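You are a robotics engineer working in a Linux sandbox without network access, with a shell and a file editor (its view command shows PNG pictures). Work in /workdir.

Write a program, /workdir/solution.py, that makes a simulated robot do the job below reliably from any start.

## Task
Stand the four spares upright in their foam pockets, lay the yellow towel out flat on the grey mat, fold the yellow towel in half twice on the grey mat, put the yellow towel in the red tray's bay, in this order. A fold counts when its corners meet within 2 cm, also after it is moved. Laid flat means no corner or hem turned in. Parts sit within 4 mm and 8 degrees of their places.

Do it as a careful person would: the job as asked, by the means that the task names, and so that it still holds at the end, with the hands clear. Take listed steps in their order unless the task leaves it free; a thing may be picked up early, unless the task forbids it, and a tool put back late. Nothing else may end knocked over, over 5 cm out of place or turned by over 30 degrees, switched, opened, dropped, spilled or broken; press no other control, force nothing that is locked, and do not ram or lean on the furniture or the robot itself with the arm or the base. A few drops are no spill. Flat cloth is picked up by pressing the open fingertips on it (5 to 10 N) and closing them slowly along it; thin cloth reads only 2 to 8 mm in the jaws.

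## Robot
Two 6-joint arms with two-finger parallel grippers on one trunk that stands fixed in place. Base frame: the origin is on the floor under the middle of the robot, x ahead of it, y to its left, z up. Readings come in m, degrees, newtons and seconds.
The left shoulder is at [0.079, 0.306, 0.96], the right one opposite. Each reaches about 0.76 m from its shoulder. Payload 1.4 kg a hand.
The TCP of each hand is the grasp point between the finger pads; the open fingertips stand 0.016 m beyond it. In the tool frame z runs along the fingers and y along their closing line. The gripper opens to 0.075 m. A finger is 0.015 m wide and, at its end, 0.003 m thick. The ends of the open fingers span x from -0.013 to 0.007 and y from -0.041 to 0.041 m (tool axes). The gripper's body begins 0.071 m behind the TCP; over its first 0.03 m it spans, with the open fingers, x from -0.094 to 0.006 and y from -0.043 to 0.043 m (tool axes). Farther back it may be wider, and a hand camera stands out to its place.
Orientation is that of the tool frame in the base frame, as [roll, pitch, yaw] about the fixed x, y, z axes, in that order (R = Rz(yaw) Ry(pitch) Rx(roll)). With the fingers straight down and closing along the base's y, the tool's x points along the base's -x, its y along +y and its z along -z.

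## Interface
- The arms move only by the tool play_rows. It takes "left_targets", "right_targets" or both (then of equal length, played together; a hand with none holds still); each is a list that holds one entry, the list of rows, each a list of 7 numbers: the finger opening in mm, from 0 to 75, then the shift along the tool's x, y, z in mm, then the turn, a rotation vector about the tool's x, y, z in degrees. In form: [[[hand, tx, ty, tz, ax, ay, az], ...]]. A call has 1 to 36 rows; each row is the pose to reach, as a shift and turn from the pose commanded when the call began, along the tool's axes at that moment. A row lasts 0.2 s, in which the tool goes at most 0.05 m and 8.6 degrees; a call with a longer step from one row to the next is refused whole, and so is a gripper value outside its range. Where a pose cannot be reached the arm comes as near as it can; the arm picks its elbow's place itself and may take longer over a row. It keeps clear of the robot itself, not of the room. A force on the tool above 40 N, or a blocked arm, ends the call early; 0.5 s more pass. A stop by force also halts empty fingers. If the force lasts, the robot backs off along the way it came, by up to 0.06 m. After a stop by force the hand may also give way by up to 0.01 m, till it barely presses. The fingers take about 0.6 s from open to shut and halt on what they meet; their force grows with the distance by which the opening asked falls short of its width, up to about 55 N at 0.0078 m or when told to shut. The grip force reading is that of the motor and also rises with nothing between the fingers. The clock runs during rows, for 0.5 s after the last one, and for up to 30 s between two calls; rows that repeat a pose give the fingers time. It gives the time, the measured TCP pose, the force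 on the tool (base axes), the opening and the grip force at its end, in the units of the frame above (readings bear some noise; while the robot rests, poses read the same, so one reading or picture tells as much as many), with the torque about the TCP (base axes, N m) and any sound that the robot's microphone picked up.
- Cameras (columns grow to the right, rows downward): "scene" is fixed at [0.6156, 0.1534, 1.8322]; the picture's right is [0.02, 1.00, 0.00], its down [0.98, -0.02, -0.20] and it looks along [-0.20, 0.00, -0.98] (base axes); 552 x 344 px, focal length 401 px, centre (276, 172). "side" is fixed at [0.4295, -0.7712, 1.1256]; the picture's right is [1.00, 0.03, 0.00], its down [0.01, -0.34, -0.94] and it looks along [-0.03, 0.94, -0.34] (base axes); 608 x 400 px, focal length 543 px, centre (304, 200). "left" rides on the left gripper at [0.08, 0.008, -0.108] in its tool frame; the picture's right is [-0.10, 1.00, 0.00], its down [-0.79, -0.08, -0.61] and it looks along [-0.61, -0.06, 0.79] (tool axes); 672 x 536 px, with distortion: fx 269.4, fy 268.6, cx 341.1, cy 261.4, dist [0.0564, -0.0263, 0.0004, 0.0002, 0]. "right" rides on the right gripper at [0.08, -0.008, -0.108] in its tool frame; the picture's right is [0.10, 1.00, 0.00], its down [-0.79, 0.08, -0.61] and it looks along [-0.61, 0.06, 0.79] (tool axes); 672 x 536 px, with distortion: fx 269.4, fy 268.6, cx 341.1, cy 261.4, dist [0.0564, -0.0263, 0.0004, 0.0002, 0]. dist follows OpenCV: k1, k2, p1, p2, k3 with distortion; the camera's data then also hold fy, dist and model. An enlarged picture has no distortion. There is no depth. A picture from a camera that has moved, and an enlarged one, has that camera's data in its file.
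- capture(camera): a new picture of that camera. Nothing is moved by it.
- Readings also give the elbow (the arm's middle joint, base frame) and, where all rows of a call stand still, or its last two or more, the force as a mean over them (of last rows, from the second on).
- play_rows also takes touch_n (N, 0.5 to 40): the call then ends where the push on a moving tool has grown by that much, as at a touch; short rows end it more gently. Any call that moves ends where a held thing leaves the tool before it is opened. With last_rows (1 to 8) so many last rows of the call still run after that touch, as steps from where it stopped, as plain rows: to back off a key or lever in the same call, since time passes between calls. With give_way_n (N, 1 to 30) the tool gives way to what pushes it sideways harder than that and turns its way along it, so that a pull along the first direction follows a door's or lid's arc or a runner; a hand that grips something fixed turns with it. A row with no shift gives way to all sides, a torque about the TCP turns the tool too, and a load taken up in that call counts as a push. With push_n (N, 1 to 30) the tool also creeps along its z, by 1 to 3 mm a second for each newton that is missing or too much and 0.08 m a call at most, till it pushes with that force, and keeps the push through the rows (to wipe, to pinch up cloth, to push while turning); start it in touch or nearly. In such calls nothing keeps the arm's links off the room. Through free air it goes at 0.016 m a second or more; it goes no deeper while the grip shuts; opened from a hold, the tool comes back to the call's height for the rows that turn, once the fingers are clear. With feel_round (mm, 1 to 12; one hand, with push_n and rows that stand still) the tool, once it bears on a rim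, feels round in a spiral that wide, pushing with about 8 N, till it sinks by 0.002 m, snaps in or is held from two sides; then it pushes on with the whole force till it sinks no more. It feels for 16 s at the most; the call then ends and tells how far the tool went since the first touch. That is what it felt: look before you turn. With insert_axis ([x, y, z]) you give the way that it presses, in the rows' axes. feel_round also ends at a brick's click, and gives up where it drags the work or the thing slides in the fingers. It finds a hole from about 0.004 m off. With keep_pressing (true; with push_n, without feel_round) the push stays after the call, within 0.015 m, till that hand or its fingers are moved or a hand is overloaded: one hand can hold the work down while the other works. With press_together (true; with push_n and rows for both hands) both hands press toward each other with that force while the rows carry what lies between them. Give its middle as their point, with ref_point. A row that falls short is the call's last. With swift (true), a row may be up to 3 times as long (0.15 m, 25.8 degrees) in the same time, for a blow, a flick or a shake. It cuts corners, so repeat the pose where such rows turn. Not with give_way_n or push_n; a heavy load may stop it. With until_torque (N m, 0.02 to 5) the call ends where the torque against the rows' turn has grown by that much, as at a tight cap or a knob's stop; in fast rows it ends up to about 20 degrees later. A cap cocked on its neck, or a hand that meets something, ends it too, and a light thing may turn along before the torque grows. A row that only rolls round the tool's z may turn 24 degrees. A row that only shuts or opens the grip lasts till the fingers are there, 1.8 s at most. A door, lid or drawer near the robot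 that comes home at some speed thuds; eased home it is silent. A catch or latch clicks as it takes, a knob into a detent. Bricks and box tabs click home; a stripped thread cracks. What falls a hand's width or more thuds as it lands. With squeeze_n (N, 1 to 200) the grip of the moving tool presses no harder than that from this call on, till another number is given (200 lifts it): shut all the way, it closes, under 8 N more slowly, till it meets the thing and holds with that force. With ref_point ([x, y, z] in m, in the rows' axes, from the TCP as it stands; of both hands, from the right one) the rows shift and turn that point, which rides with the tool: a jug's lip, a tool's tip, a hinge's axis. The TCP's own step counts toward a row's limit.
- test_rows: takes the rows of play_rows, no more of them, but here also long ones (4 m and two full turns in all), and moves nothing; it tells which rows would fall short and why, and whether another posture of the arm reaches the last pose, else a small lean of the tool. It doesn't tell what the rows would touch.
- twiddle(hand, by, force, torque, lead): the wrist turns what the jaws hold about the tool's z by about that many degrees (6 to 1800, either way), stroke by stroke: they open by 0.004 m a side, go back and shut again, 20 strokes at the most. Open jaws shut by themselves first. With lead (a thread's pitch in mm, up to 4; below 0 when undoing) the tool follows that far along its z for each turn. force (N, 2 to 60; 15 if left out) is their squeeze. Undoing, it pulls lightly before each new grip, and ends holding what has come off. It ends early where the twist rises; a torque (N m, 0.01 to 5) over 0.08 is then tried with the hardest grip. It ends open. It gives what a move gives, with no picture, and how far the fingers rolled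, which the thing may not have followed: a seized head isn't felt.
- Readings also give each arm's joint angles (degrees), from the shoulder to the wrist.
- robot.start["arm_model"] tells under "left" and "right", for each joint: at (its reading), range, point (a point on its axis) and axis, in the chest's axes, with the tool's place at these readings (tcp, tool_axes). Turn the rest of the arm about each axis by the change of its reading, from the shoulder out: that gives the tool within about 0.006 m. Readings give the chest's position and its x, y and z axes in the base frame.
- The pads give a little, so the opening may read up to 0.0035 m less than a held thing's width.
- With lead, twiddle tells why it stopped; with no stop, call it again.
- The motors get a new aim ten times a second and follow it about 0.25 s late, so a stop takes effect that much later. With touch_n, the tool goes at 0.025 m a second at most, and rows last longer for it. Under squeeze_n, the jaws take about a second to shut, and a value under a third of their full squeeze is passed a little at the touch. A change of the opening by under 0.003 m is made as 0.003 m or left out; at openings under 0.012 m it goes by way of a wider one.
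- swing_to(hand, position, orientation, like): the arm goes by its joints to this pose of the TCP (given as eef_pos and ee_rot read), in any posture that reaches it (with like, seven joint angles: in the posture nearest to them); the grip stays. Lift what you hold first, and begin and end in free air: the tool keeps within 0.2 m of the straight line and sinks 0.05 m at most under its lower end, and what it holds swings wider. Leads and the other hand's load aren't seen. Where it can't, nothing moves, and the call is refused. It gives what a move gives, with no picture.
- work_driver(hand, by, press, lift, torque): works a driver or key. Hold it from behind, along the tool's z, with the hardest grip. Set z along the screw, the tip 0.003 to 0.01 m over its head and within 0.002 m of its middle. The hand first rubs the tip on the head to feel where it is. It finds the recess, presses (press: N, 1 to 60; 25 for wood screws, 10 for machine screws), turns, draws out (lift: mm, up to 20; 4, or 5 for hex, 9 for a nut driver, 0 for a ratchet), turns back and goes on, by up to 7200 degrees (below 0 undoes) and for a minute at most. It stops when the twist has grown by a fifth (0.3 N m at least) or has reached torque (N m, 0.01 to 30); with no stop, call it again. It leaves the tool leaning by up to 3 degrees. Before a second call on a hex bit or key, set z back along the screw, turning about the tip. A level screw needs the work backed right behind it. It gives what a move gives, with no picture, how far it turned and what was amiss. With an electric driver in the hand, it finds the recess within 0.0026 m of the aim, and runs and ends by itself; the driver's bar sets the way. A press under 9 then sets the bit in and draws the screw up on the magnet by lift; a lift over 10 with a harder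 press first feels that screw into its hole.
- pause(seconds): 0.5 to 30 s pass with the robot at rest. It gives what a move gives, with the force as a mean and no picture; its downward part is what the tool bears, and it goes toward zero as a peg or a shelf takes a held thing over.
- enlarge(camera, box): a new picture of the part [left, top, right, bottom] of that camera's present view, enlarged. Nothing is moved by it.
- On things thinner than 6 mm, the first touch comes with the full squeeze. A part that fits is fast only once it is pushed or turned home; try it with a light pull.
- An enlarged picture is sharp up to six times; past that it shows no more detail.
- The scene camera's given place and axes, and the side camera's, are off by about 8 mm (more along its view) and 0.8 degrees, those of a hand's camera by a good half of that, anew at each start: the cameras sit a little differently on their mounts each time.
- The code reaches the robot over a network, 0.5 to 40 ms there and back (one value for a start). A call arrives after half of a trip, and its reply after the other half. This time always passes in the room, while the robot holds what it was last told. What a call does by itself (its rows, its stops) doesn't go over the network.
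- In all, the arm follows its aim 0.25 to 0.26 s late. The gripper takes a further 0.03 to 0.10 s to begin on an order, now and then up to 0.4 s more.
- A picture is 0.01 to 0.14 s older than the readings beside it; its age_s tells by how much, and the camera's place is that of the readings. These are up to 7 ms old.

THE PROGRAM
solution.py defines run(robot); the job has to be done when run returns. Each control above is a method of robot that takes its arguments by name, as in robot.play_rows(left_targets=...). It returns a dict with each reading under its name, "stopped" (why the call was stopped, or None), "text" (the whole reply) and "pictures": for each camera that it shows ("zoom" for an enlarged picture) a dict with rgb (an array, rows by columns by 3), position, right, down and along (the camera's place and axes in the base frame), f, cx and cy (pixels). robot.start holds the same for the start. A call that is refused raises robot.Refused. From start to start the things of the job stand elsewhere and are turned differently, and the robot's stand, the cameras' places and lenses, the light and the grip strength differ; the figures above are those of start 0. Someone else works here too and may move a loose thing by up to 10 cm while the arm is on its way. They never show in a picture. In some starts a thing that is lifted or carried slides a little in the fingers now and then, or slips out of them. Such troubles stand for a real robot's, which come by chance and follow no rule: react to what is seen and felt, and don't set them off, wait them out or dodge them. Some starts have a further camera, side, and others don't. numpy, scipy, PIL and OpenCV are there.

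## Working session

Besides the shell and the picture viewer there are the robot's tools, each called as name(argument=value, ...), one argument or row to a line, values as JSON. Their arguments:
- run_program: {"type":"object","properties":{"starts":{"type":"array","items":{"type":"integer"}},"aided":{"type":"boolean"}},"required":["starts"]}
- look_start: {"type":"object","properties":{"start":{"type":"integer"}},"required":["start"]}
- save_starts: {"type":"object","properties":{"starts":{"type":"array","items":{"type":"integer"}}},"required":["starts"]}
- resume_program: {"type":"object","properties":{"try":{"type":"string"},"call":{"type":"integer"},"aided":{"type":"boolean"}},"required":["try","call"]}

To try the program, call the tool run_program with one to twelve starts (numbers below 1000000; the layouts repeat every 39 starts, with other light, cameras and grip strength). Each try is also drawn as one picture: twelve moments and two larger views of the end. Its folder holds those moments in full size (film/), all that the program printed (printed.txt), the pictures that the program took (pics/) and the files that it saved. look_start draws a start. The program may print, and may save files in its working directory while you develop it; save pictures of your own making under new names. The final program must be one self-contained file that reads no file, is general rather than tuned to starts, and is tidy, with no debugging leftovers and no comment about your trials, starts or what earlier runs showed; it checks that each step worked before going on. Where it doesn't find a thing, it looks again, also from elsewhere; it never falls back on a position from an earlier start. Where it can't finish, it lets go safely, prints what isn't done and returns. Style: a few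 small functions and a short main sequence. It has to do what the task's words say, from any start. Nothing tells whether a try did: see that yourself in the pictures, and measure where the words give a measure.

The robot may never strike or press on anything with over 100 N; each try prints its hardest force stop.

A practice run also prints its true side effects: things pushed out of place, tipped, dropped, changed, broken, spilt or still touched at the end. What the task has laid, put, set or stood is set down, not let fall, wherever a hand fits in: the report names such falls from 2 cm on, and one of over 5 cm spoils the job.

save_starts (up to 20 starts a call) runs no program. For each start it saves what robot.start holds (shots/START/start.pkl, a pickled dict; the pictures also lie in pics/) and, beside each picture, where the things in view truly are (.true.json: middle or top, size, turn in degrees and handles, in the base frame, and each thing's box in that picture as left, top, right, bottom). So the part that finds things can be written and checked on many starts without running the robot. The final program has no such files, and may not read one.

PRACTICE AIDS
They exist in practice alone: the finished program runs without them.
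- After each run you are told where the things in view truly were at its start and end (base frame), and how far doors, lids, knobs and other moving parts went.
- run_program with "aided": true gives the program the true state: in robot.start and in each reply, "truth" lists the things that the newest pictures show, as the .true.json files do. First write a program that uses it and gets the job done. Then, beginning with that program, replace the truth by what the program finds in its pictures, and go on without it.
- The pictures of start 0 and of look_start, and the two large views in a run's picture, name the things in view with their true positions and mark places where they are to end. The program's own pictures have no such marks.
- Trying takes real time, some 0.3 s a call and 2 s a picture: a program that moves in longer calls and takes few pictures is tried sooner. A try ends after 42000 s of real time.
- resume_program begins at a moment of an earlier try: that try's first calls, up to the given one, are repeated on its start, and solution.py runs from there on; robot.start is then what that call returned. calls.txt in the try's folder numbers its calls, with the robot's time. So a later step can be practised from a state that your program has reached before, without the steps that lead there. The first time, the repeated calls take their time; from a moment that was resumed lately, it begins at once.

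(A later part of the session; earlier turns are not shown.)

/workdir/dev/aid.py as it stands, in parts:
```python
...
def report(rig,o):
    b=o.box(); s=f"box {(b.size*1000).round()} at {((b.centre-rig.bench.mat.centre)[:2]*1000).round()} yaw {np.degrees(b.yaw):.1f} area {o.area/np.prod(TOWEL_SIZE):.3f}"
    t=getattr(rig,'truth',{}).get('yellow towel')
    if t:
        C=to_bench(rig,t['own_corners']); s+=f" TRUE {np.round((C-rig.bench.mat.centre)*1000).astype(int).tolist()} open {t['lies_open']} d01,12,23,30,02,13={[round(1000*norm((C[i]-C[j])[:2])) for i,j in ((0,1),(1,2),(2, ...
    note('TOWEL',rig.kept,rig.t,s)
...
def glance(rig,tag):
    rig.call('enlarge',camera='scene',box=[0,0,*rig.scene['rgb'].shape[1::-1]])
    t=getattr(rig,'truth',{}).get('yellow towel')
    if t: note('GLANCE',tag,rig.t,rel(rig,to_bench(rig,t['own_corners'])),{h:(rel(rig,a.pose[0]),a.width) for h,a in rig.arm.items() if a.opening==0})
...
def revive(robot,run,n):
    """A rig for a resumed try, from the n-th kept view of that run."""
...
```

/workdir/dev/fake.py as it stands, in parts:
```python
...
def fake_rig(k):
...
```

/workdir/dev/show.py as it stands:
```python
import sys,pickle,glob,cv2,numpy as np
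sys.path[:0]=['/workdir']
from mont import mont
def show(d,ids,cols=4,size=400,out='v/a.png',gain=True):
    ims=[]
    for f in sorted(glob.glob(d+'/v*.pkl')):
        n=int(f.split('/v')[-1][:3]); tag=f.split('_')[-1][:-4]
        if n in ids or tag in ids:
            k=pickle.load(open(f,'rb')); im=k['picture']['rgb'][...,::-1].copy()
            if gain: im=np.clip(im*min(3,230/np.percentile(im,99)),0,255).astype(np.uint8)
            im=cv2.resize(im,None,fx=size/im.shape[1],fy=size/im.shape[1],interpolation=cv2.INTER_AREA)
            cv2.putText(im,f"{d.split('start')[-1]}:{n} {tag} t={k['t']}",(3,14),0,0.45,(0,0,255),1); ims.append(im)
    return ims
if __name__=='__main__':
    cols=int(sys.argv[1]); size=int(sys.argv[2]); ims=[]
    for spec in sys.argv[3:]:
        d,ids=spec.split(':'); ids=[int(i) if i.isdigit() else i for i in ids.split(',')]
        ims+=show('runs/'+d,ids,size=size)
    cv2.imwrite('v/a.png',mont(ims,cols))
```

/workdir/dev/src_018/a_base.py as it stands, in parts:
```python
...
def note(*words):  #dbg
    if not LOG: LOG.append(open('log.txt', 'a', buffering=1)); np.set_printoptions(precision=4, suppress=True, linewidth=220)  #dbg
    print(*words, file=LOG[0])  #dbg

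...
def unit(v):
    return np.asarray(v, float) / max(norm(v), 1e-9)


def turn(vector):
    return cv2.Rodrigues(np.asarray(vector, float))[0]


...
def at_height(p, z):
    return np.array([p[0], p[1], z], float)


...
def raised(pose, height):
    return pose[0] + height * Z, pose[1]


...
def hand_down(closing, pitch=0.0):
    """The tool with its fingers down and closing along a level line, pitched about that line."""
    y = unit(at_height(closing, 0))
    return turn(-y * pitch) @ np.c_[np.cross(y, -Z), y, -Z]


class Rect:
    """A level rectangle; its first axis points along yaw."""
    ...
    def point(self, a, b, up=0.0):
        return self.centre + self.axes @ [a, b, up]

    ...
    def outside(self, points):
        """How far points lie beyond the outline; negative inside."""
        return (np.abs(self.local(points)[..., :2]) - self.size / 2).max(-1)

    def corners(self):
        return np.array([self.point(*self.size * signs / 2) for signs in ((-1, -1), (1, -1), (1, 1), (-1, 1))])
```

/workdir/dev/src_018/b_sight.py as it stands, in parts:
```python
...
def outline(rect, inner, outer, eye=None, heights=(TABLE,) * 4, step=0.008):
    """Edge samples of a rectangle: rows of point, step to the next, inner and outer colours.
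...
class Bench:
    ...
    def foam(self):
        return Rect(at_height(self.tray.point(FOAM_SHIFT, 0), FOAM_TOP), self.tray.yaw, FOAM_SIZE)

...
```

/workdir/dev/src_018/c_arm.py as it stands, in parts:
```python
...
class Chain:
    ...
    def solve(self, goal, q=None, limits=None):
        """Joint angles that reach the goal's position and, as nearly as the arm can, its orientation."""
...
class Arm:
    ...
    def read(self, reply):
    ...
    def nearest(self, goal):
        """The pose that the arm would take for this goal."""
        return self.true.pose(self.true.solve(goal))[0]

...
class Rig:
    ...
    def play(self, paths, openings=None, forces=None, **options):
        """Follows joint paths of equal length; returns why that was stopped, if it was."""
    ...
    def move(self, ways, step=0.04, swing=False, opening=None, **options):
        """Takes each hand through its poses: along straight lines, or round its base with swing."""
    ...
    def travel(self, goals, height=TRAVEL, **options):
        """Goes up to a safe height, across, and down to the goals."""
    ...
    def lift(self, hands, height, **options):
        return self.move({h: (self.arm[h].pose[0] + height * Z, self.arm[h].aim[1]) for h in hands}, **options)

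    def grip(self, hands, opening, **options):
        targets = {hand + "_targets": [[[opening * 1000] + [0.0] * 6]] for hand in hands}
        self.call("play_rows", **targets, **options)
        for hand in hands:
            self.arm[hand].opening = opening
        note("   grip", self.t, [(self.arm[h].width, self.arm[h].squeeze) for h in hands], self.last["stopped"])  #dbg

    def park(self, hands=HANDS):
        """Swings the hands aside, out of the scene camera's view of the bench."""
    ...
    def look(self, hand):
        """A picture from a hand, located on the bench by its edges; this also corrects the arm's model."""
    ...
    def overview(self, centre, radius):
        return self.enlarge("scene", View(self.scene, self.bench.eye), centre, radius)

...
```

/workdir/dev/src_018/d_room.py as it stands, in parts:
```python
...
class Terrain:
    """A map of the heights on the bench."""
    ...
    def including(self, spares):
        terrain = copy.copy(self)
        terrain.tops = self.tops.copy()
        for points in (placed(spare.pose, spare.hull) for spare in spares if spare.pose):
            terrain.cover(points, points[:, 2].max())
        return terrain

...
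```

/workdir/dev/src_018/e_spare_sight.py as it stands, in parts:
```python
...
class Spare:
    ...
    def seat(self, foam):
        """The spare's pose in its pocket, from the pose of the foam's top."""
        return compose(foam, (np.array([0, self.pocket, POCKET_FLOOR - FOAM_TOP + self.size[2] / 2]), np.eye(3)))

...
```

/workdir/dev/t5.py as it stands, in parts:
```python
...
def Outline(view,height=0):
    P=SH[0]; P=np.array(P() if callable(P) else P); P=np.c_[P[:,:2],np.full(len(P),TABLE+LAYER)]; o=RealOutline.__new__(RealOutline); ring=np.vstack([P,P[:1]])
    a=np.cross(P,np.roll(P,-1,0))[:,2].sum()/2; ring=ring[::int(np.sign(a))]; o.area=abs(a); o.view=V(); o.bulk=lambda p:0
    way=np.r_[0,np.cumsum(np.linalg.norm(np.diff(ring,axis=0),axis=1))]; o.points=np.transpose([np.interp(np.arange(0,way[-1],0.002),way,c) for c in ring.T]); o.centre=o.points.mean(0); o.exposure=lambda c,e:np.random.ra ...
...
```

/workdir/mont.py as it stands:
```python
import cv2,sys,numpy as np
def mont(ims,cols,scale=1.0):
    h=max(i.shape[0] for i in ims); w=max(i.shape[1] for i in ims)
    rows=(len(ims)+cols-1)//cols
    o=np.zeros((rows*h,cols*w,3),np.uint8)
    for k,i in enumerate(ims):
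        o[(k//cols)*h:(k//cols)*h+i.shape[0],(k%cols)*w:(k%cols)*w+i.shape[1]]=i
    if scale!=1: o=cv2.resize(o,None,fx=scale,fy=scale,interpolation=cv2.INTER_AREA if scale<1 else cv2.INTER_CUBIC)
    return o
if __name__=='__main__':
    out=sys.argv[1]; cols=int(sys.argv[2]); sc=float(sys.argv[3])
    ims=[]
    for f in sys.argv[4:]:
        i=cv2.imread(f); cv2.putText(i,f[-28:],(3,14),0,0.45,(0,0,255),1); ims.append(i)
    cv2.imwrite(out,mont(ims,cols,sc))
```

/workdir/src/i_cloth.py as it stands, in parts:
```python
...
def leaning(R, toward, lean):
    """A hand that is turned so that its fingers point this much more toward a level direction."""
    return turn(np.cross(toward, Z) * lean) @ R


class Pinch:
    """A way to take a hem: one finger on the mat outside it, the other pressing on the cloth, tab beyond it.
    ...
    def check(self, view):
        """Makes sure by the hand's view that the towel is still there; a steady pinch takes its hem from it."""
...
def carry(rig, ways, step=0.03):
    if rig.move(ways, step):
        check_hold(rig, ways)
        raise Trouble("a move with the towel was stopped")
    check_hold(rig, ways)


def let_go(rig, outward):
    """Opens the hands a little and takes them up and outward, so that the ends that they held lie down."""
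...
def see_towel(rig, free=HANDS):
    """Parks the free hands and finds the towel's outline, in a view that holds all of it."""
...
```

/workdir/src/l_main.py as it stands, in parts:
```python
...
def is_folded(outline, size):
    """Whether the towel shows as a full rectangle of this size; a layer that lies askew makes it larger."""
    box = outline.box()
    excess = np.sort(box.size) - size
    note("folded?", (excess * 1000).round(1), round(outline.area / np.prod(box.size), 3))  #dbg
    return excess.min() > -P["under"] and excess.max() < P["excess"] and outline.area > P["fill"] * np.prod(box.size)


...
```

View /workdir/runs/021_start16/film.png

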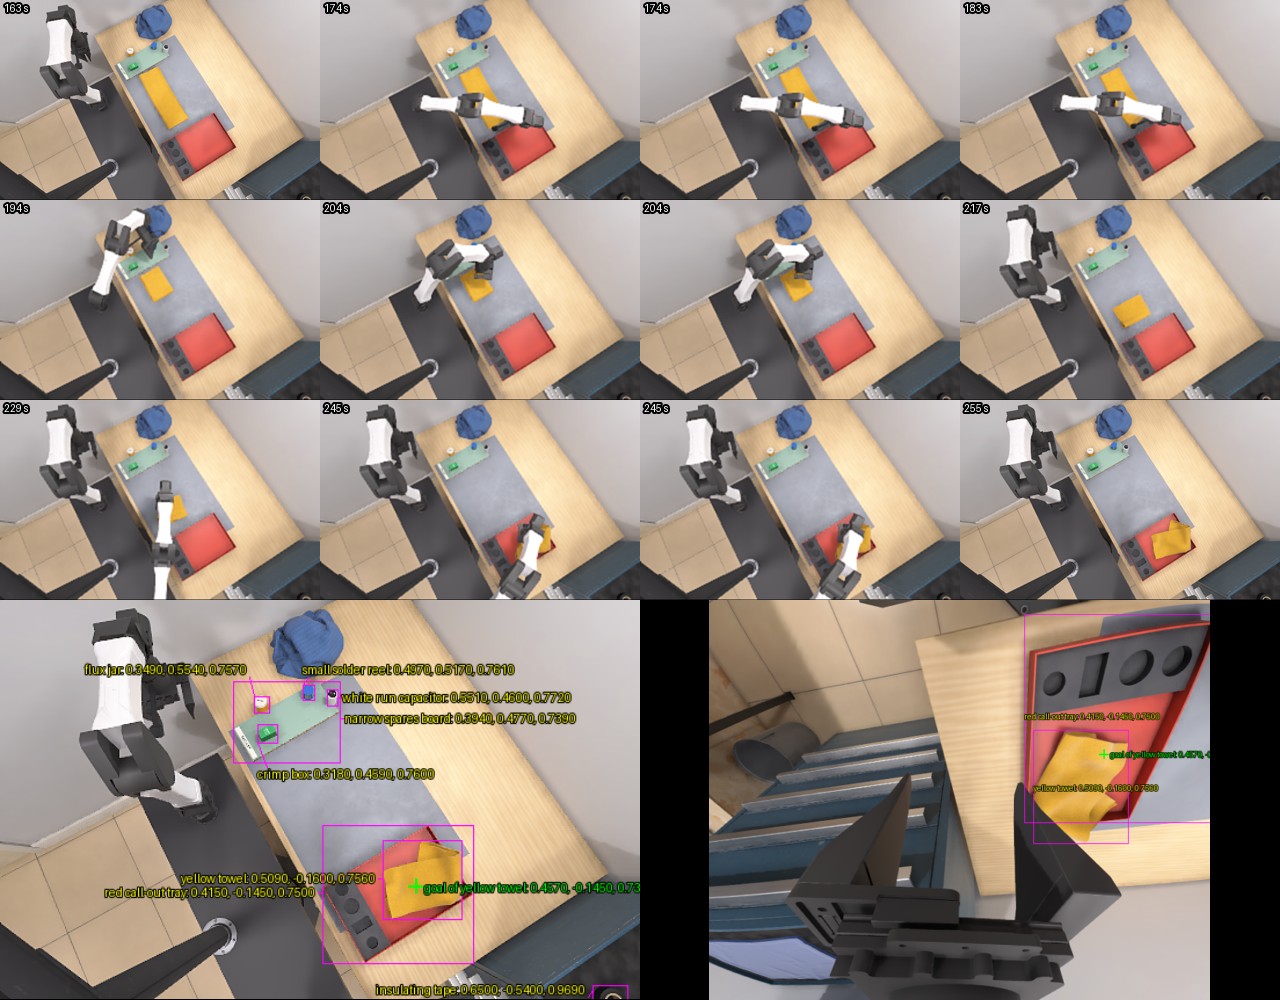

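```bash
cd /workdir; python dev/show.py 3 520 021_start16:61,63,64,65,66,67,68,69,70 2>&1 | tail -3
```

```text
(no output)
```

View /workdir/v/a.png

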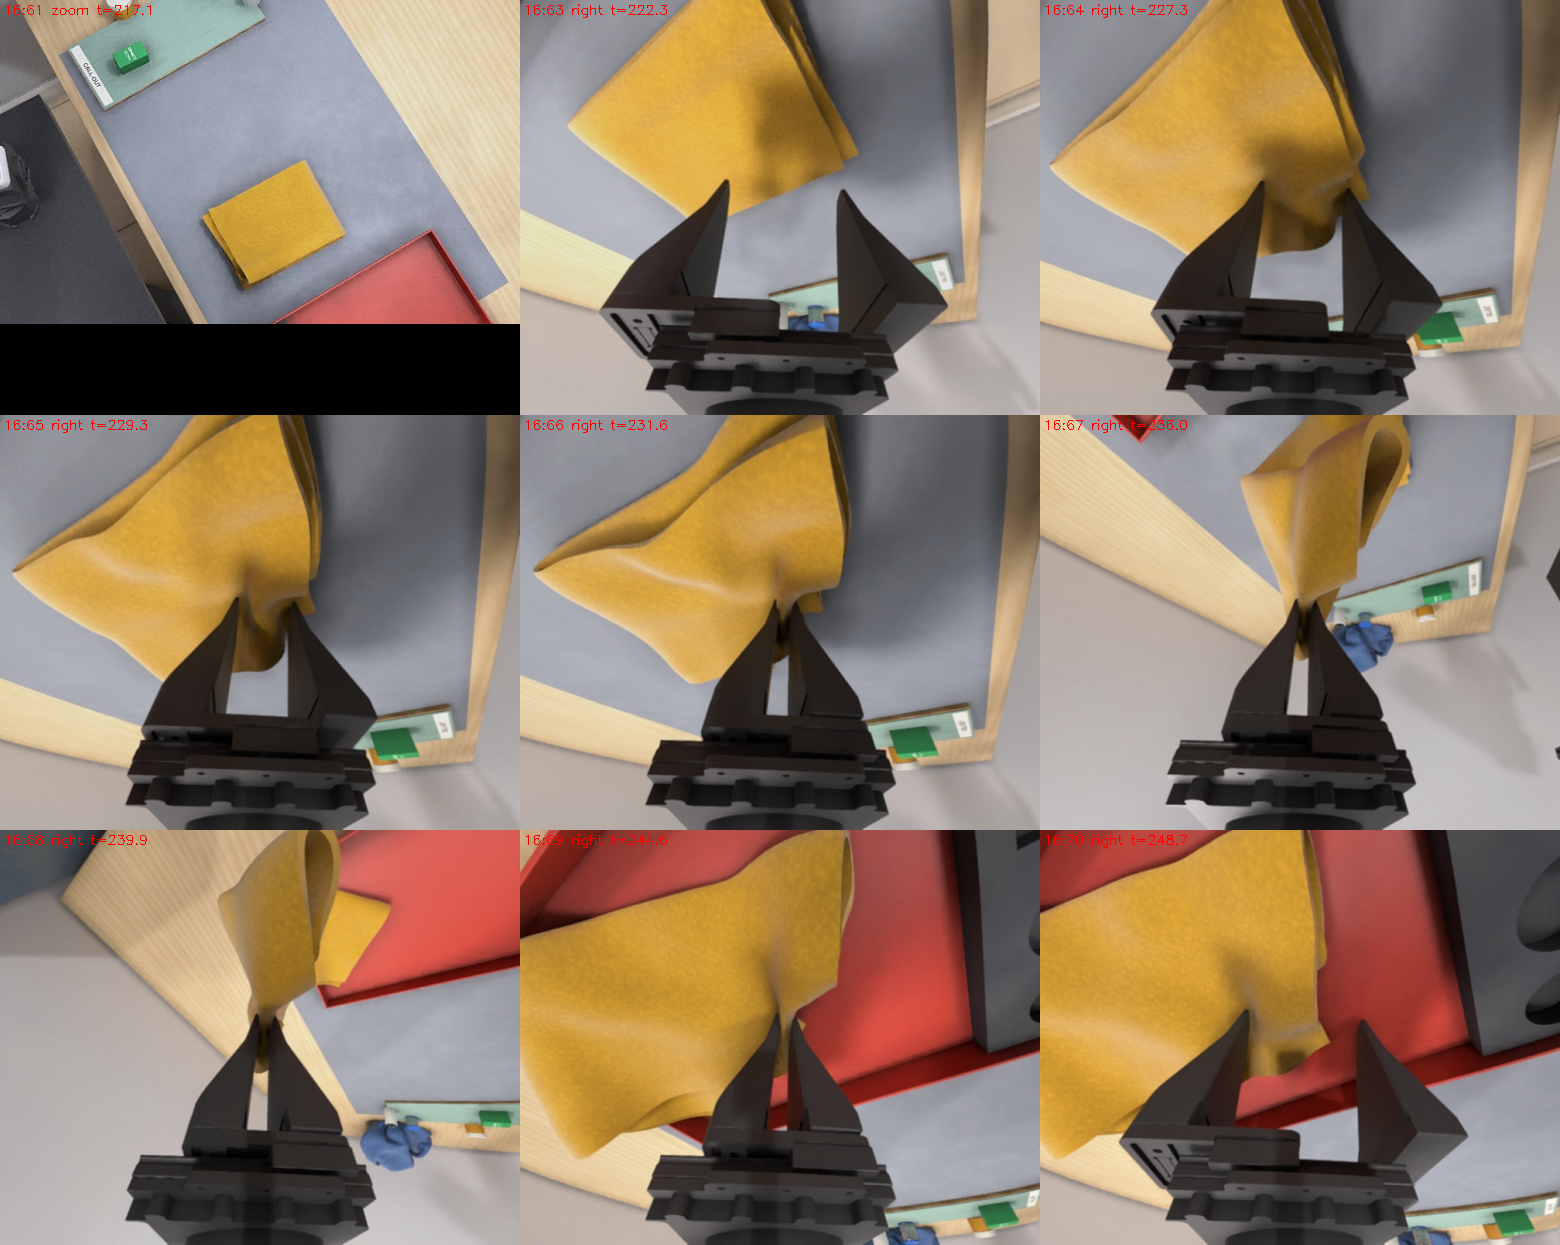

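```bash
cd /workdir; ls runs | tail -30; grep -v "^   look" runs/020_start16/log.txt | cut -c1-230 | sed -n '/STEP stow/,$p' | head -60; tail -n 25 runs/021_start16/calls.txt | cut -c1-150; grep -n "" runs/021_start16/calls.txt | sed -n '1,3p;150,172p' | cut -c1-150
```

```text
016_start19
016_start2
016_start9
017_start0
017_start1
017_start10
017_start16
017_start19
017_start2
017_start22
017_start3
017_start4
017_start6
017_start7
017_start9
018_start0
018_start1
018_start13
018_start14
018_start16
018_start17
018_start19
018_start2
018_start4
018_start6
018_start7
018_start9
019_start1
020_start16
021_start16
STEP stow 216.1
pinch right [34, -132, 0] [-0.1995  0.9799  0.    ] 0.14 True 0.032 pitch 8 lean 19
   t=220.7 right p=[0.4569 0.0796 0.8039] e=[-1.9 -0.6  1.3] r=[-0.3 -0.  -0.1] tilt=21 F=[-1.9 -0.8  1.3] w=0.0392 g=0.0 dq=[ 0.2 -0.7  0.9 -0.1  0.3  0.2]
   view 63 right
   hem 0.5 0.49
   t=222.1 right p=[0.4548 0.078  0.7632] e=[-4.  -2.7 -4.5] r=[-0.7  0.7  0.2] tilt=20 F=[-2.1 -1.1  1.6] w=0.0392 g=0.1 dq=[ 0.1  0.2  0.5  0.3  0.1 -0.2]
   t=222.9 right p=[0.4568 0.0806 0.7654] e=[-1.9 -0.1 -2.2] r=[-0.2  0.   0.2] tilt=21 F=[-1.4 -0.8 -1.5] w=0.0392 g=0.1 dq=[ 0.2 -0.2  0.8 -0.5  0.1 -0.1]
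   t=224.7 right p=[0.4571 0.0804 0.7464] e=[-1.6 -0.3  3.8] r=[ 0.2  0.4 -0.2] tilt=21 F=[-0.8 -0.7  2.7] w=0.0392 g=0.0 dq=[-0.1 -0.6  0.3  0.4 -0.4  0.3]
   view 64 right
   t=228.4 right p=[0.4626 0.0844 0.7468] e=[  7.1 -12.2   1.1] r=[-2.3 -0.6 -1.3] tilt=38 F=[-1.4 -3.8  6.8] w=0.007 g=52.7 dq=[-0.9 -0.8  0.   1.9  2.3 -0.6]
   grip 229.1 [(0.007, 52.3)] None
   view 65 right
GLANCE closed 229.1 [[48, -128, 36], [58, -126, 32], [58, -115, 16], [55, -116, 13]] {'right': ([34, -115, 13], 0.007)}
   t=231.0 right p=[0.4587 0.0935 0.772 ] e=[-0.3 -2.1 -5.8] r=[-1.4 -0.  -0.8] tilt=39 F=[ 0.7  0.  -1.5] w=0.007 g=52.3 dq=[ 0.2  0.1  0.5 -0.2  1.5  0.5]
STOW w 0.007
   t=234.4 right p=[0.3189 0.1554 1.0152] e=[-0.1  5.6  4.6] r=[ 1.9  0.3 -0. ] tilt=26 F=[-1.7 -4.5 -3.1] w=0.007 g=51.9 dq=[-0.1 -0.2 -0.2 -1.  -1.1  0.4]
   t=237.1 right p=[ 0.3495 -0.0573  1.0181] e=[0.1 4.5 3.5] r=[ 0.7 -0.5  0.7] tilt=22 F=[1.7 3.3 1.6] w=0.007 g=50.7 dq=[ 0.4 -0.  -0.6 -0.2 -0.4 -0.2]
   view 66 right
GLANCE hanging 237.1 [[-76, -255, 307], [-65, -256, 306], [-57, -256, 283], [-60, -257, 281]] {'right': ([-78, -254, 282], 0.007)}
   t=242.0 right p=[ 0.5147 -0.1865  0.7592] e=[-0.  -4.9 -0.2] r=[-1.4 -0.2 -0.4] tilt=36 F=[-7.3  1.   1.8] w=0.007 g=50.5 dq=[-0.2 -0.7  0.8 -0.4  1.4  0.2]
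   view 67 right
GLANCE placed 242.0 [[101, -398, 50], [111, -396, 44], [111, -386, 22], [94, -393, 8]] {'right': ([89, -386, 27], 0.007)}
   grip 243.1 [(0.02, 0.3)] None
   t=245.2 right p=[ 0.5181 -0.2413  0.8108] e=[-0.2 -0.5 -0.3] r=[-0.2 -0.1  0.1] tilt=37 F=[-1.5  1.  -2.1] w=0.02 g=0.0 dq=[ 0.  -0.   0.1 -0.   0.2 -0.1]
   t=248.6 right p=[ 0.2729 -0.3561  0.9835] e=[0.3 0.5 3.5] r=[ 0.1 -0.7  0.1] tilt=1 F=[ 3.3 -1.1  0.8] w=0.02 g=0.0 dq=[-0.  -0.6 -0.4  0.3 -0.3 -0.2]
   view 68 zoom
   view 69 zoom
   view 70 zoom
TOWEL 70 248.6 box [203. 150.] at [  18. -351.] yaw 2.1 area 0.267 TRUE [[103, -412, 28], [115, -404, 20], [110, -387, 7], [87, -401, 7]] open 0.26 d01,12,23,30,02,13=[14, 18, 27, 19, 26, 28]
folded? [6.2 8.9] 0.892
STOW outside -0.014758207376863688
END 248.6 Wed Dec 30 22:23:15 2026
163 229.3 s capture
164 229.4 s enlarge
165 231.6 s play_rows
166 231.6 s capture
167 231.7 s enlarge
168 232.4 s play_rows
169 236.0 s play_rows
170 236.0 s capture
171 236.1 s enlarge
172 239.9 s play_rows
173 239.9 s capture
174 240.0 s enlarge
175 244.6 s play_rows
176 244.6 s capture
177 244.7 s enlarge
178 248.7 s play_rows
179 248.7 s capture
180 248.8 s enlarge
181 250.3 s play_rows
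182 250.4 s capture
183 250.5 s enlarge
184 254.6 s play_rows
185 254.7 s enlarge
186 254.7 s enlarge
187 254.8 s enlarge
1:1 4.5 s play_rows
2:2 4.5 s capture
3:3 11.1 s play_rows
150:150 210.9 s capture
151:151 211.0 s enlarge
152:152 212.5 s play_rows
153:153 217.1 s play_rows
154:154 217.2 s enlarge
155:155 217.2 s enlarge
156:156 222.3 s play_rows
157:157 222.3 s capture
158:158 224.3 s play_rows
159:159 227.3 s play_rows
160:160 227.4 s capture
161:161 227.4 s enlarge
162:162 229.3 s play_rows
163:163 229.3 s capture
164:164 229.4 s enlarge
165:165 231.6 s play_rows
166:166 231.6 s capture
167:167 231.7 s enlarge
168:168 232.4 s play_rows
169:169 236.0 s play_rows
170:170 236.0 s capture
171:171 236.1 s enlarge
172:172 239.9 s play_rows
```

```bash
cd /workdir; python dev/show.py 3 520 020_start16:63,64,65,66,67,70 2>&1 | tail -3; cat dev/zoomv.py
```

```text
import sys,pickle,glob,cv2,numpy as np
sys.path[:0]=['/workdir']
from mont import mont
# usage: zoomv.py cols x0,y0,x1,y1 scale run:ids ...
cols=int(sys.argv[1]); x0,y0,x1,y1=map(int,sys.argv[2].split(',')); sc=float(sys.argv[3]); ims=[]
for spec in sys.argv[4:]:
    d,ids=spec.split(':')
    for n in ids.split(','):
        k=pickle.load(open(glob.glob(f'runs/{d}/v{int(n):03d}_*.pkl')[0],'rb')); im=k['picture']['rgb'][...,::-1]
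        im=np.clip(im*min(3,240/np.percentile(im,99)),0,255).astype(np.uint8)[y0:y1,x0:x1]
        im=cv2.resize(im,None,fx=sc,fy=sc,interpolation=cv2.INTER_CUBIC); cv2.putText(im,f"{d.split('start')[-1]}:{n} t={k['t']}",(3,14),0,0.45,(0,0,255),1); ims.append(im)
cv2.imwrite('v/a.png',mont(ims,cols))
```

View /workdir/v/a.png

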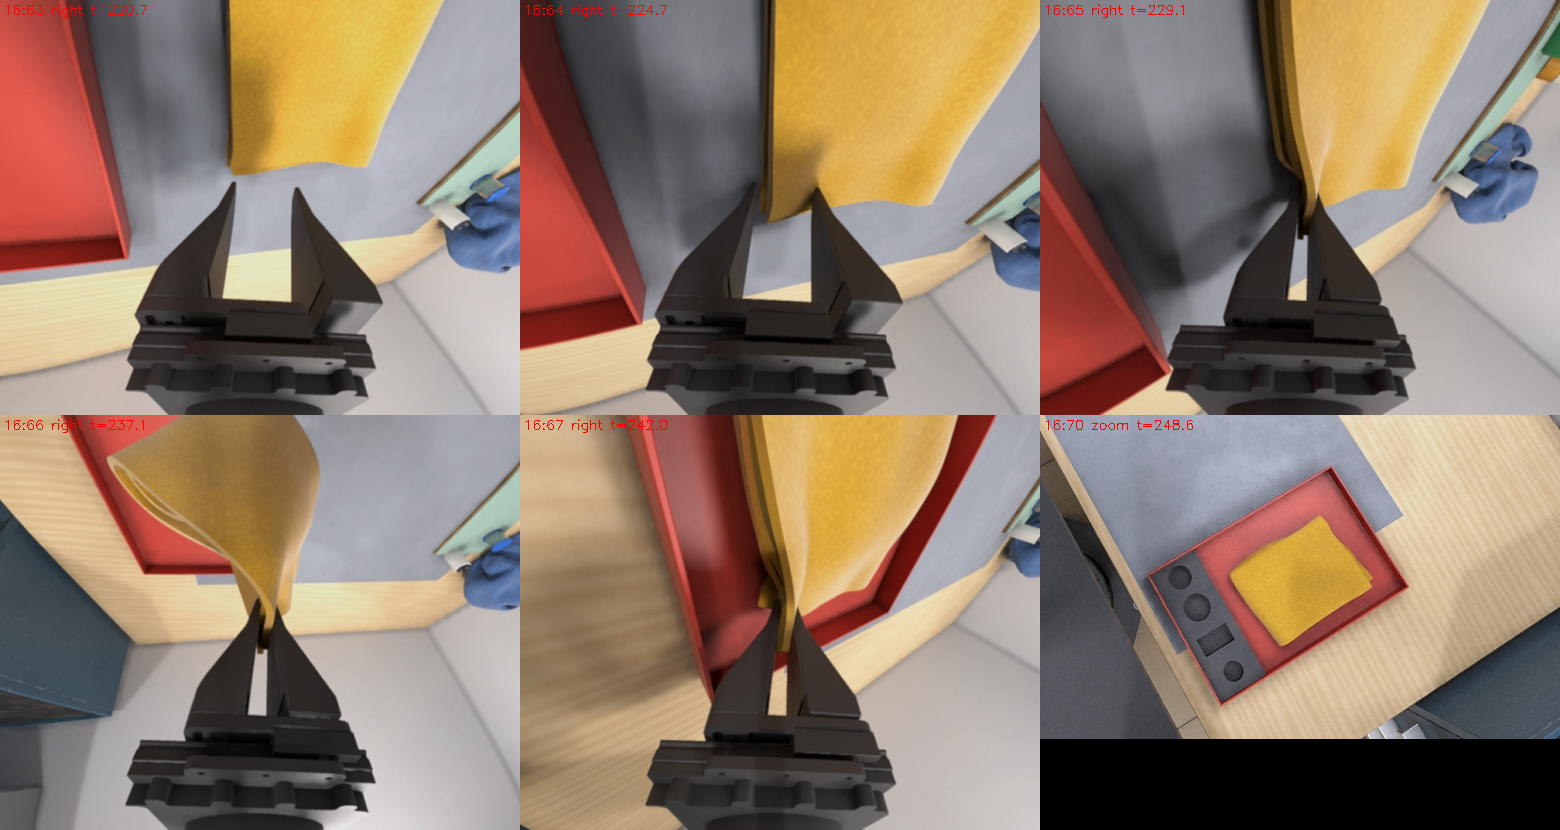

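```bash
cd /workdir; python dev/zoomv.py 3 230,150,430,350 2.6 021_start16:54,55,56,57 020_start16:65,67
```

```text
(no output)
```

View /workdir/v/a.png

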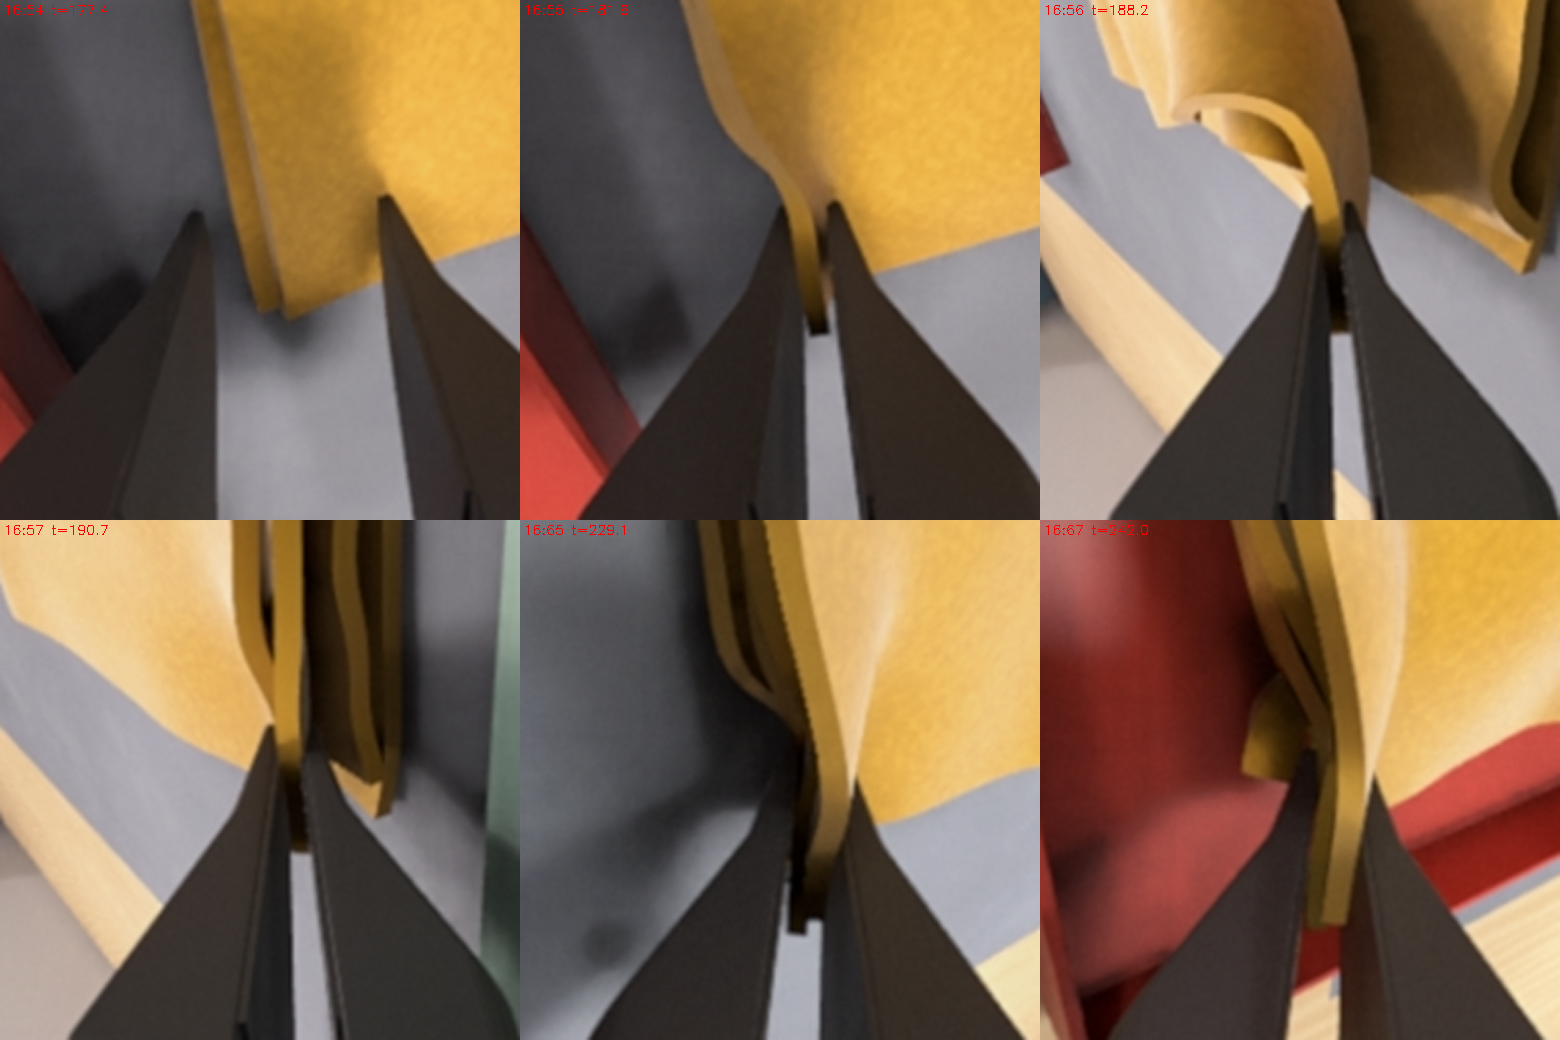

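```bash
cd /workdir; cp -r src dev/src_021; cat > dev/exp_stow.py <<'EOF'
def probe_stack(rig,box):
    arm=rig.arm['right']; arm.opening=0.0
    for tag,p,t in (('mat',box.point(0.0,-0.11),0.0),('stack',box.point(0.03,-0.02),0.012)):
        pose=(at_height(p,TABLE+t),hand_down(np.cross(Z,unit(at_height(p-arm.base,0)))))
        rig.travel({'right':raised(pose,0.025)},height=0.80); rig.move({'right':pose},step=0.008)
        q=arm.true.solve(pose,arm.q,arm.true.safe); out=[]
        for f in (1.5,4,8):
            rig.play({'right':[q]*2},None,{'right':-f*Z}); out.append((f,round((arm.pose[0][2]-TABLE)*1000,1),arm.force[2]))
        note('PROBE',tag,out); rig.lift(['right'],0.035,step=0.02)

def staged_close(rig,pinch,stops,press,drag,extra=0.0):
    arm=rig.arm[pinch.hand]; h=pinch.hand; lower=min(0,(arm.pose[0]-pinch.pose()[0])[2])-0.0015
    def q(w):
        p,R=raised(pinch.pose(w),lower); return arm.true.solve((p+extra*(pinch.opening-max(w,0.014))*pinch.inward,R),arm.q,arm.true.safe)
    rig.play({h:[q(pinch.opening)]*3},None,{h:np.array([0.5,0.9,1])[:,None]*-press*Z}); rig.look(h); glance(rig,'pressed')
    w0=pinch.opening
    for w1 in stops:
        widths=np.linspace(w0,max(w1,0.014),int((w0-max(w1,0.014))/0.004)+2)[1:]
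        if w1==0: widths=np.r_[widths,0,0,0]
        rig.play({h:[q(w) for w in widths]},{h:widths},{h:-press*Z+drag*pinch.inward}); w0=w1
        if w1==0: rig.grip([h],0.0,squeeze_n=200)
        p,R=arm.pose; tips=[p+s*arm.width/2*R[:,1] for s in (-1,1)]; tips.sort(key=lambda t:t@pinch.inward)
        note('TIPS',arm.width,[(round((t-pinch.hem)@pinch.inward*1000,1),round((t[2]-TABLE)*1000,1)) for t in tips])
        rig.look(h); glance(rig,'closing')

def exp_stow(rig,outline,E):
    arm,box,bay=rig.arm['right'],outline.box(),rig.bench.bay
    ahead,left,_=box.axes.T
    if E.get('probe'): probe_stack(rig,box)
    corner=outline.tip(left-ahead); P['loose']=E['loose']
    if E.get('diag'):
        inward=unit(ahead-left); hem=corner
    else:
        inward=ahead; hem=outline.nearest(corner-E['inset']*left)
    pinch=Pinch(rig,'right',hem,inward,camera=E['camera']*left,layers=4,tab=E['tab'],steady=True,scoop=E['scoop'])
    note('pinch',pinch.cost,np.degrees([pinch.pitch,pinch.lean]),pinch.opening); arm.opening=pinch.opening
    rig.travel({'right':raised(pinch.pose(),0.06)},squeeze_n=200); pinch.check(rig.look('right'))
    rig.move({'right':raised(pinch.pose(),0.025)},step=0.025); rig.move({'right':pinch.pose()},step=0.007)
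    staged_close(rig,pinch,E['stops'],E['press'],E['drag'],E.get('extra',0))
    p=arm.pose[0]; R=hand_down(pinch.closing); length=BUNDLE[1]-E['tab']+0.02; w=arm.width
    def pose(place,back,up,spin=np.eye(3),lean=0.0): return place+(spin@inward*back+up*Z)*length,spin@leaning(R,inward,lean)
    carry(rig,{'right':(p+0.025*Z+0.005*inward,pinch.pose(w)[1])},step=0.012); rig.look('right'); glance(rig,'up')
    if E.get('short'): return
    spin=turn(Z*(bay.yaw-box.yaw)); goal=bay.point(E['goal'],0.01)+spin@at_height(pinch.pose(w)[0]-box.centre,0)+(pinch.pose(w)[0][2]-TABLE)*Z
    carry(rig,{'right':[pose(p,*k) for k in P['lifting']]},step=0.025)
    carry(rig,{'right':pose(goal,P['laying'][0][0],P['lifting'][-1][1],spin)},step=0.025); rig.look('right'); glance(rig,'hanging')
    carry(rig,{'right':[pose(goal,*k,spin,E['lean']*(1-k[0])) for k in P['laying']]},step=0.02); rig.look('right'); glance(rig,'placed')
    let_go(rig,{'right':-spin@inward}); rig.look('right'); glance(rig,'left')
    rig.park(); o=Outline(rig.overview(bay.centre,0.2)); report(rig,o); is_folded(o,BUNDLE); note('STOW outside',bay.outside(o.points).max())
EOF
cat > solution.py <<'EOF'
import glob, traceback
for _f in sorted(glob.glob('/workdir/src/[a-z]_*.py'))+['/workdir/dev/aid.py','/workdir/dev/exp_stow.py']: exec(compile(open(_f).read(),_f,'exec'))
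E=dict(probe=True,loose=-0.002,inset=0.022,camera=-1,tab=0.056,scoop=0.45,stops=(0.052,0.042,0.030,0),press=8.0,drag=4.0,goal=0.01,lean=0.45)
def run(robot):
    rig=revive(robot,'021_start16',61); note('WALL',time.ctime(),E)
    try:
        o=see_towel(rig); exp_stow(rig,o,E)
    except Exception: note('END',traceback.format_exc())
    note('END',rig.t,time.ctime())
EOF
cat dev/t5.py | head -70
```

```text
exec(open('/workdir/dev/fake.py').read())
RealOutline=Outline; SH=[None]
class V:
    def project(s,p): return p
    def holds(s,p,m): return np.array([True])
def Outline(view,height=0):
    P=SH[0]; P=np.array(P() if callable(P) else P); P=np.c_[P[:,:2],np.full(len(P),TABLE+LAYER)]; o=RealOutline.__new__(RealOutline); ring=np.vstack([P,P[:1]])
    a=np.cross(P,np.roll(P,-1,0))[:,2].sum()/2; ring=ring[::int(np.sign(a))]; o.area=abs(a); o.view=V(); o.bulk=lambda p:0
    way=np.r_[0,np.cumsum(np.linalg.norm(np.diff(ring,axis=0),axis=1))]; o.points=np.transpose([np.interp(np.arange(0,way[-1],0.002),way,c) for c in ring.T]); o.centre=o.points.mean(0); o.exposure=lambda c,e:np.random.rand(); return o
def glance(*a): pass
Pinch.check=lambda s,v:None
spans=[]
def kite():
    h=[h for h in HANDS if holds_cloth(rig.arm[h])][0]; sg=SIDE[h]; tip=rig.arm[h].pose[0][:2]-0.3*unit([0.22,0.26*sg])
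    return tip+np.array([(0,0),(0,.1),(.1,.2),(.15,.15),(.1,0)])*[1,sg]
gap0=Line.gap
def gap(s):
    if not hasattr(s,'lim'): s.lim=spans.pop(0)
    return min(gap0(s),s.lim)
Line.gap=gap
tu=take_upper_flap
def take_upper_flap(rig,line):
    SH[0]=w+np.array([(.06,-.22),(.06,.22),(-.15,.07),(-.1,.0),(-.15,-.07)]); return tu(rig,line)
tl=take_lowest_corner
def take_lowest_corner(rig,h):
    SH[0]=kite; return tl(rig,h)
def fa(rig,o):
    SH[0]=Rect(S,0.02,(.14,.378)).corners(); fold_away(rig,o)
for k in map(int,sys.argv[2:]):
    rig=fake_rig(k); 
    for sp in rig.spares: sp.pose=sp.seat(rig.bench.foam.pose)
    rig.terrain=Terrain(rig.bench,rig.spares).including(rig.spares); M=rig.bench.mat.centre[:2]; W=work_centre(rig); w=W[:2]; print('=====',k,M,W)
    S=W.copy(); S[0]=max(.24,M[0]-.27)+.13
    spans[:]=[0.23,0.46,0.35,0.35]; low=[0]; play=rig.play
    def pl(paths,*a,**kw):
        for h,path in paths.items():
            for q in path:
                pose=rig.arm[h].true.pose(q)[0]; g=rig.terrain.gaps(placed(pose,hand_points(round(max(.008,rig.arm[h].opening),3)))); 
                if g.min()<-0.008 and g.min()<low[0]-0.003: low[0]=g.min(); print('  COLLIDES',h,pose[0],round(g.min(),3))
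        return play(paths,*a,**kw)
    rig.play=pl
    steps=((M+np.array([(-.028,-.164),(-.02,-.09),(0.02,0),(0,.08),(-.1,.07),(-.12,0),(-.1,-.15)]),spread_towel),(Rect(W,0.2,(.275,.37)).corners(),spread_towel),(Rect(W,0.02,(.28,.378)).corners(),fa),(Rect(S,0.02,(.14,.378)).corners(),fold_across),
      (Rect(S+(0,.094,0),0.02,(.14,.19)).corners(),turn_bundle),(Rect([max(.27,M[0]-.21)+.097,M[1]-.105,0],0.02,(.19,.14)).corners(),stow))
    for shape,f in steps[int(sys.argv[1]):]:
        try:
            SH[0]=shape; low[0]=0; f(rig,see_towel(rig)); a=rig.arm; print('   end tilt',[np.degrees(np.arcsin(a[h].pose[1][:2,2])).round() for h in HANDS])
        except Trouble as e: print('END',e)
    print('time',rig.t)
```

```bash
cd /workdir; cat dev/fake.py; cat > dev/t40.py <<'EOF'
import sys
src=open('/workdir/dev/t5.py').read().split("for k in map(int")[0]; exec(src)
exec(open('/workdir/dev/exp_stow.py').read()); exec([l for l in open('/workdir/solution.py') if l.startswith('E=')][0])
def report(*a): pass
for k in map(int,sys.argv[1:]):
    rig=fake_rig(k)
    for sp in rig.spares: sp.pose=sp.seat(rig.bench.foam.pose)
    rig.terrain=Terrain(rig.bench,rig.spares).including(rig.spares); M=rig.bench.mat.centre[:2]
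    SH[0]=Rect([max(.27,M[0]-.21)+.097,M[1]-.105,0],0.02,(.19,.14)).corners(); exp_stow(rig,see_towel(rig),E); print(rig.t)
EOF
python dev/t40.py 16 2>&1 | tail -40 | cut -c1-200
```

```text
exec(open('/workdir/dev/lib.py').read())
exec(open('/workdir/dev/aid.py').read()); LOOKS=False
VERB=[0]
def note(*a):
    if VERB[0] or not str(a[0]).startswith('   '): print(*a)
class Fake:
    def __init__(s,k):
        s.start=pickle.load(open(f'/workdir/shots/{k}/start.pkl','rb')); s.t=0; s.w={h:0.075 for h in HANDS}; s.rig=None; s.maxspan=1; s.pos={}
    def play_rows(s,**kw):
        r={'stopped':None}; n=0
        for h in HANDS:
            a=s.rig.arm[h]
            if h not in s.pos: s.pos[h]=[a.command,a.q.copy()]
            if h+'_targets' in kw:
                rows=np.array(kw[h+'_targets'][0]); n=len(rows); assert n<=36
                d=np.diff(np.vstack([np.zeros(7),rows]),axis=0); assert np.linalg.norm(d[:,1:4],axis=1).max()<50.01 and np.linalg.norm(d[:,4:],axis=1).max()<8.7*1.6,'step'
                (p,R),q=s.pos[h]; tcp=p-FINGERTIP*R[:,2]; row=rows[-1]; R2=R@turn(np.radians(row[4:])); pose=(tcp+R@row[1:4]/1000+FINGERTIP*R2[:,2],R2)
                qq=q
                for row in rows:
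                    R3=R@turn(np.radians(row[4:])); qc=a.stated.solve((tcp+R@row[1:4]/1000+FINGERTIP*R3[:,2],R3),qq,a.stated.range); qq=qc
                    q=np.clip(q,qc-a.sag-SLACK+BACKLASH,qc-a.sag+SLACK-BACKLASH)
                s.pos[h]=[pose,q]; s.w[h]=max(row[0]/1000,0.003)
            q=s.pos[h][1]; p,R=a.stated.pose(q)[0]; ang=np.zeros(7); ang[JOINTS]=np.degrees(q)
            r.update({h+'_eef_pos':p-FINGERTIP*R[:,2],h+'_ee_rot':Rotation.from_matrix(R).as_euler('xyz',degrees=True),h+'_joint angles':ang,h+'_grip_width':s.w[h],h+'_gripper_force':50,h+'_force':[0,0,0]})
        s.t+=0.2*n+0.5; r['t']=round(s.t,1); return r
def true_bench(k):
    T=truth(k); B=Bench.__new__(Bench); B.eye=None
    B.mat=Rect(T['grey mat']['top'],0,MAT_SIZE); B.tray=Rect(at_height(T['red call-out tray']['centre'],TRAY_RIM),0,TRAY_SIZE); B.board=Rect(at_height(T['narrow spares board']['centre'],BOARD_TOP),np.radians(T['narrow spares board']['yaw']+90),BOARD_SIZE)
    return B,T
def fake_rig(k):
    f=Fake(k); rig=Rig(f); f.rig=rig; rig.bench,rig.T=true_bench(k); rig.look=lambda h:None; rig.overview=lambda *a:None; rig.kept=0; rig.t=0
    move=rig.move
    def mv(ways,*a,**kw):
        r=move(ways,*a,**kw)
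        for h,w in ways.items():
            for g in (w if isinstance(w,list) else [w]):
                p,R=rig.arm[h].nearest(g)
                if norm(p-g[0])>0.003: print('  UNREACHED',h,g[0],round(norm(p-g[0]),3))
        return r
    rig.move=mv
    return rig
PROBE mat [(1.5, np.float64(-3.7), np.int64(0)), (4, np.float64(-4.0), np.int64(0)), (8, np.float64(-4.0), np.int64(0))]
PROBE stack [(1.5, np.float64(6.7), np.int64(0)), (4, np.float64(6.7), np.int64(0)), (8, np.float64(6.7), np.int64(0))]
pinch 0.0 [0.     9.0193] 0.06378871373526825
TIPS 0.052 [(np.float64(20.0), np.float64(-24.6)), (np.float64(70.7), np.float64(-13.3))]
TIPS 0.042 [(np.float64(25.4), np.float64(-18.6)), (np.float64(66.0), np.float64(-7.8))]
TIPS 0.03 [(np.float64(33.8), np.float64(-19.1)), (np.float64(62.1), np.float64(-9.0))]
TIPS 0.003 [(np.float64(56.3), np.float64(-11.5)), (np.float64(59.0), np.float64(-10.3))]
folded? [-4. -4.] 1.0
STOW outside 0.18488587380252708
56.1
```

resume_program(
  try="021_start16",
  call=153,
  aided=true,
)

```text
start 16: the program ran to its end; ended at 276 s after 52 calls; force stops 0; side effects: none; picture: runs/022_start16/film.png
truly, at the start (base frame, m): small solder reel middle [0.497, 0.517, 0.761], turned -17.0 degrees; flux jar middle [0.349, 0.554, 0.757], turned 129.0 degrees; crimp box middle [0.318, 0.459, 0.76], turned -91.0 degrees; white run capacitor middle [0.551, 0.46, 0.772], turned -41.0 degrees; yellow towel middle [0.376, 0.171, 0.758], its own corners [[0.392, 0.258, 0.738], [0.449, 0.165, 0.739], [0.412, 0.021, 0.738], [0.428, 0.234, 0.765]], 26% lying open; grey mat top [0.44, 0.185, 0.735], turned -90.0 degrees; red tray's bay top [0.457, -0.145, 0.739], turned -90.0 degrees; red call-out tray middle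 [0.415, -0.145, 0.75], turned -90.0 degrees; narrow spares board middle [0.394, 0.477, 0.739], turned -88.0 degrees
truly, at the end (base frame, m): small solder reel middle [0.497, 0.517, 0.761], turned -17.0 degrees; flux jar middle [0.349, 0.554, 0.757], turned 129.0 degrees; crimp box middle [0.318, 0.459, 0.76], turned -91.0 degrees; white run capacitor middle [0.551, 0.46, 0.772], turned -41.0 degrees; yellow towel middle [0.461, -0.121, 0.754], its own corners [[0.356, -0.082, 0.755], [0.353, -0.086, 0.75], [0.356, -0.093, 0.745], [0.374, -0.091, 0.742]], 25% lying open; grey mat top [0.44, 0.185, 0.735], turned -90.0 degrees; red tray's bay top [0.457, -0.145, 0.739], turned -90.0 degrees; red call-out tray middle [0.415, -0.145, 0.75], turned -90.0 degrees; narrow spares board middle [0.394, 0.477, 0.739], turned -88.0 degrees; insulating tape middle [0.65, -0.54, 0.969], turned 0.0 degrees
```

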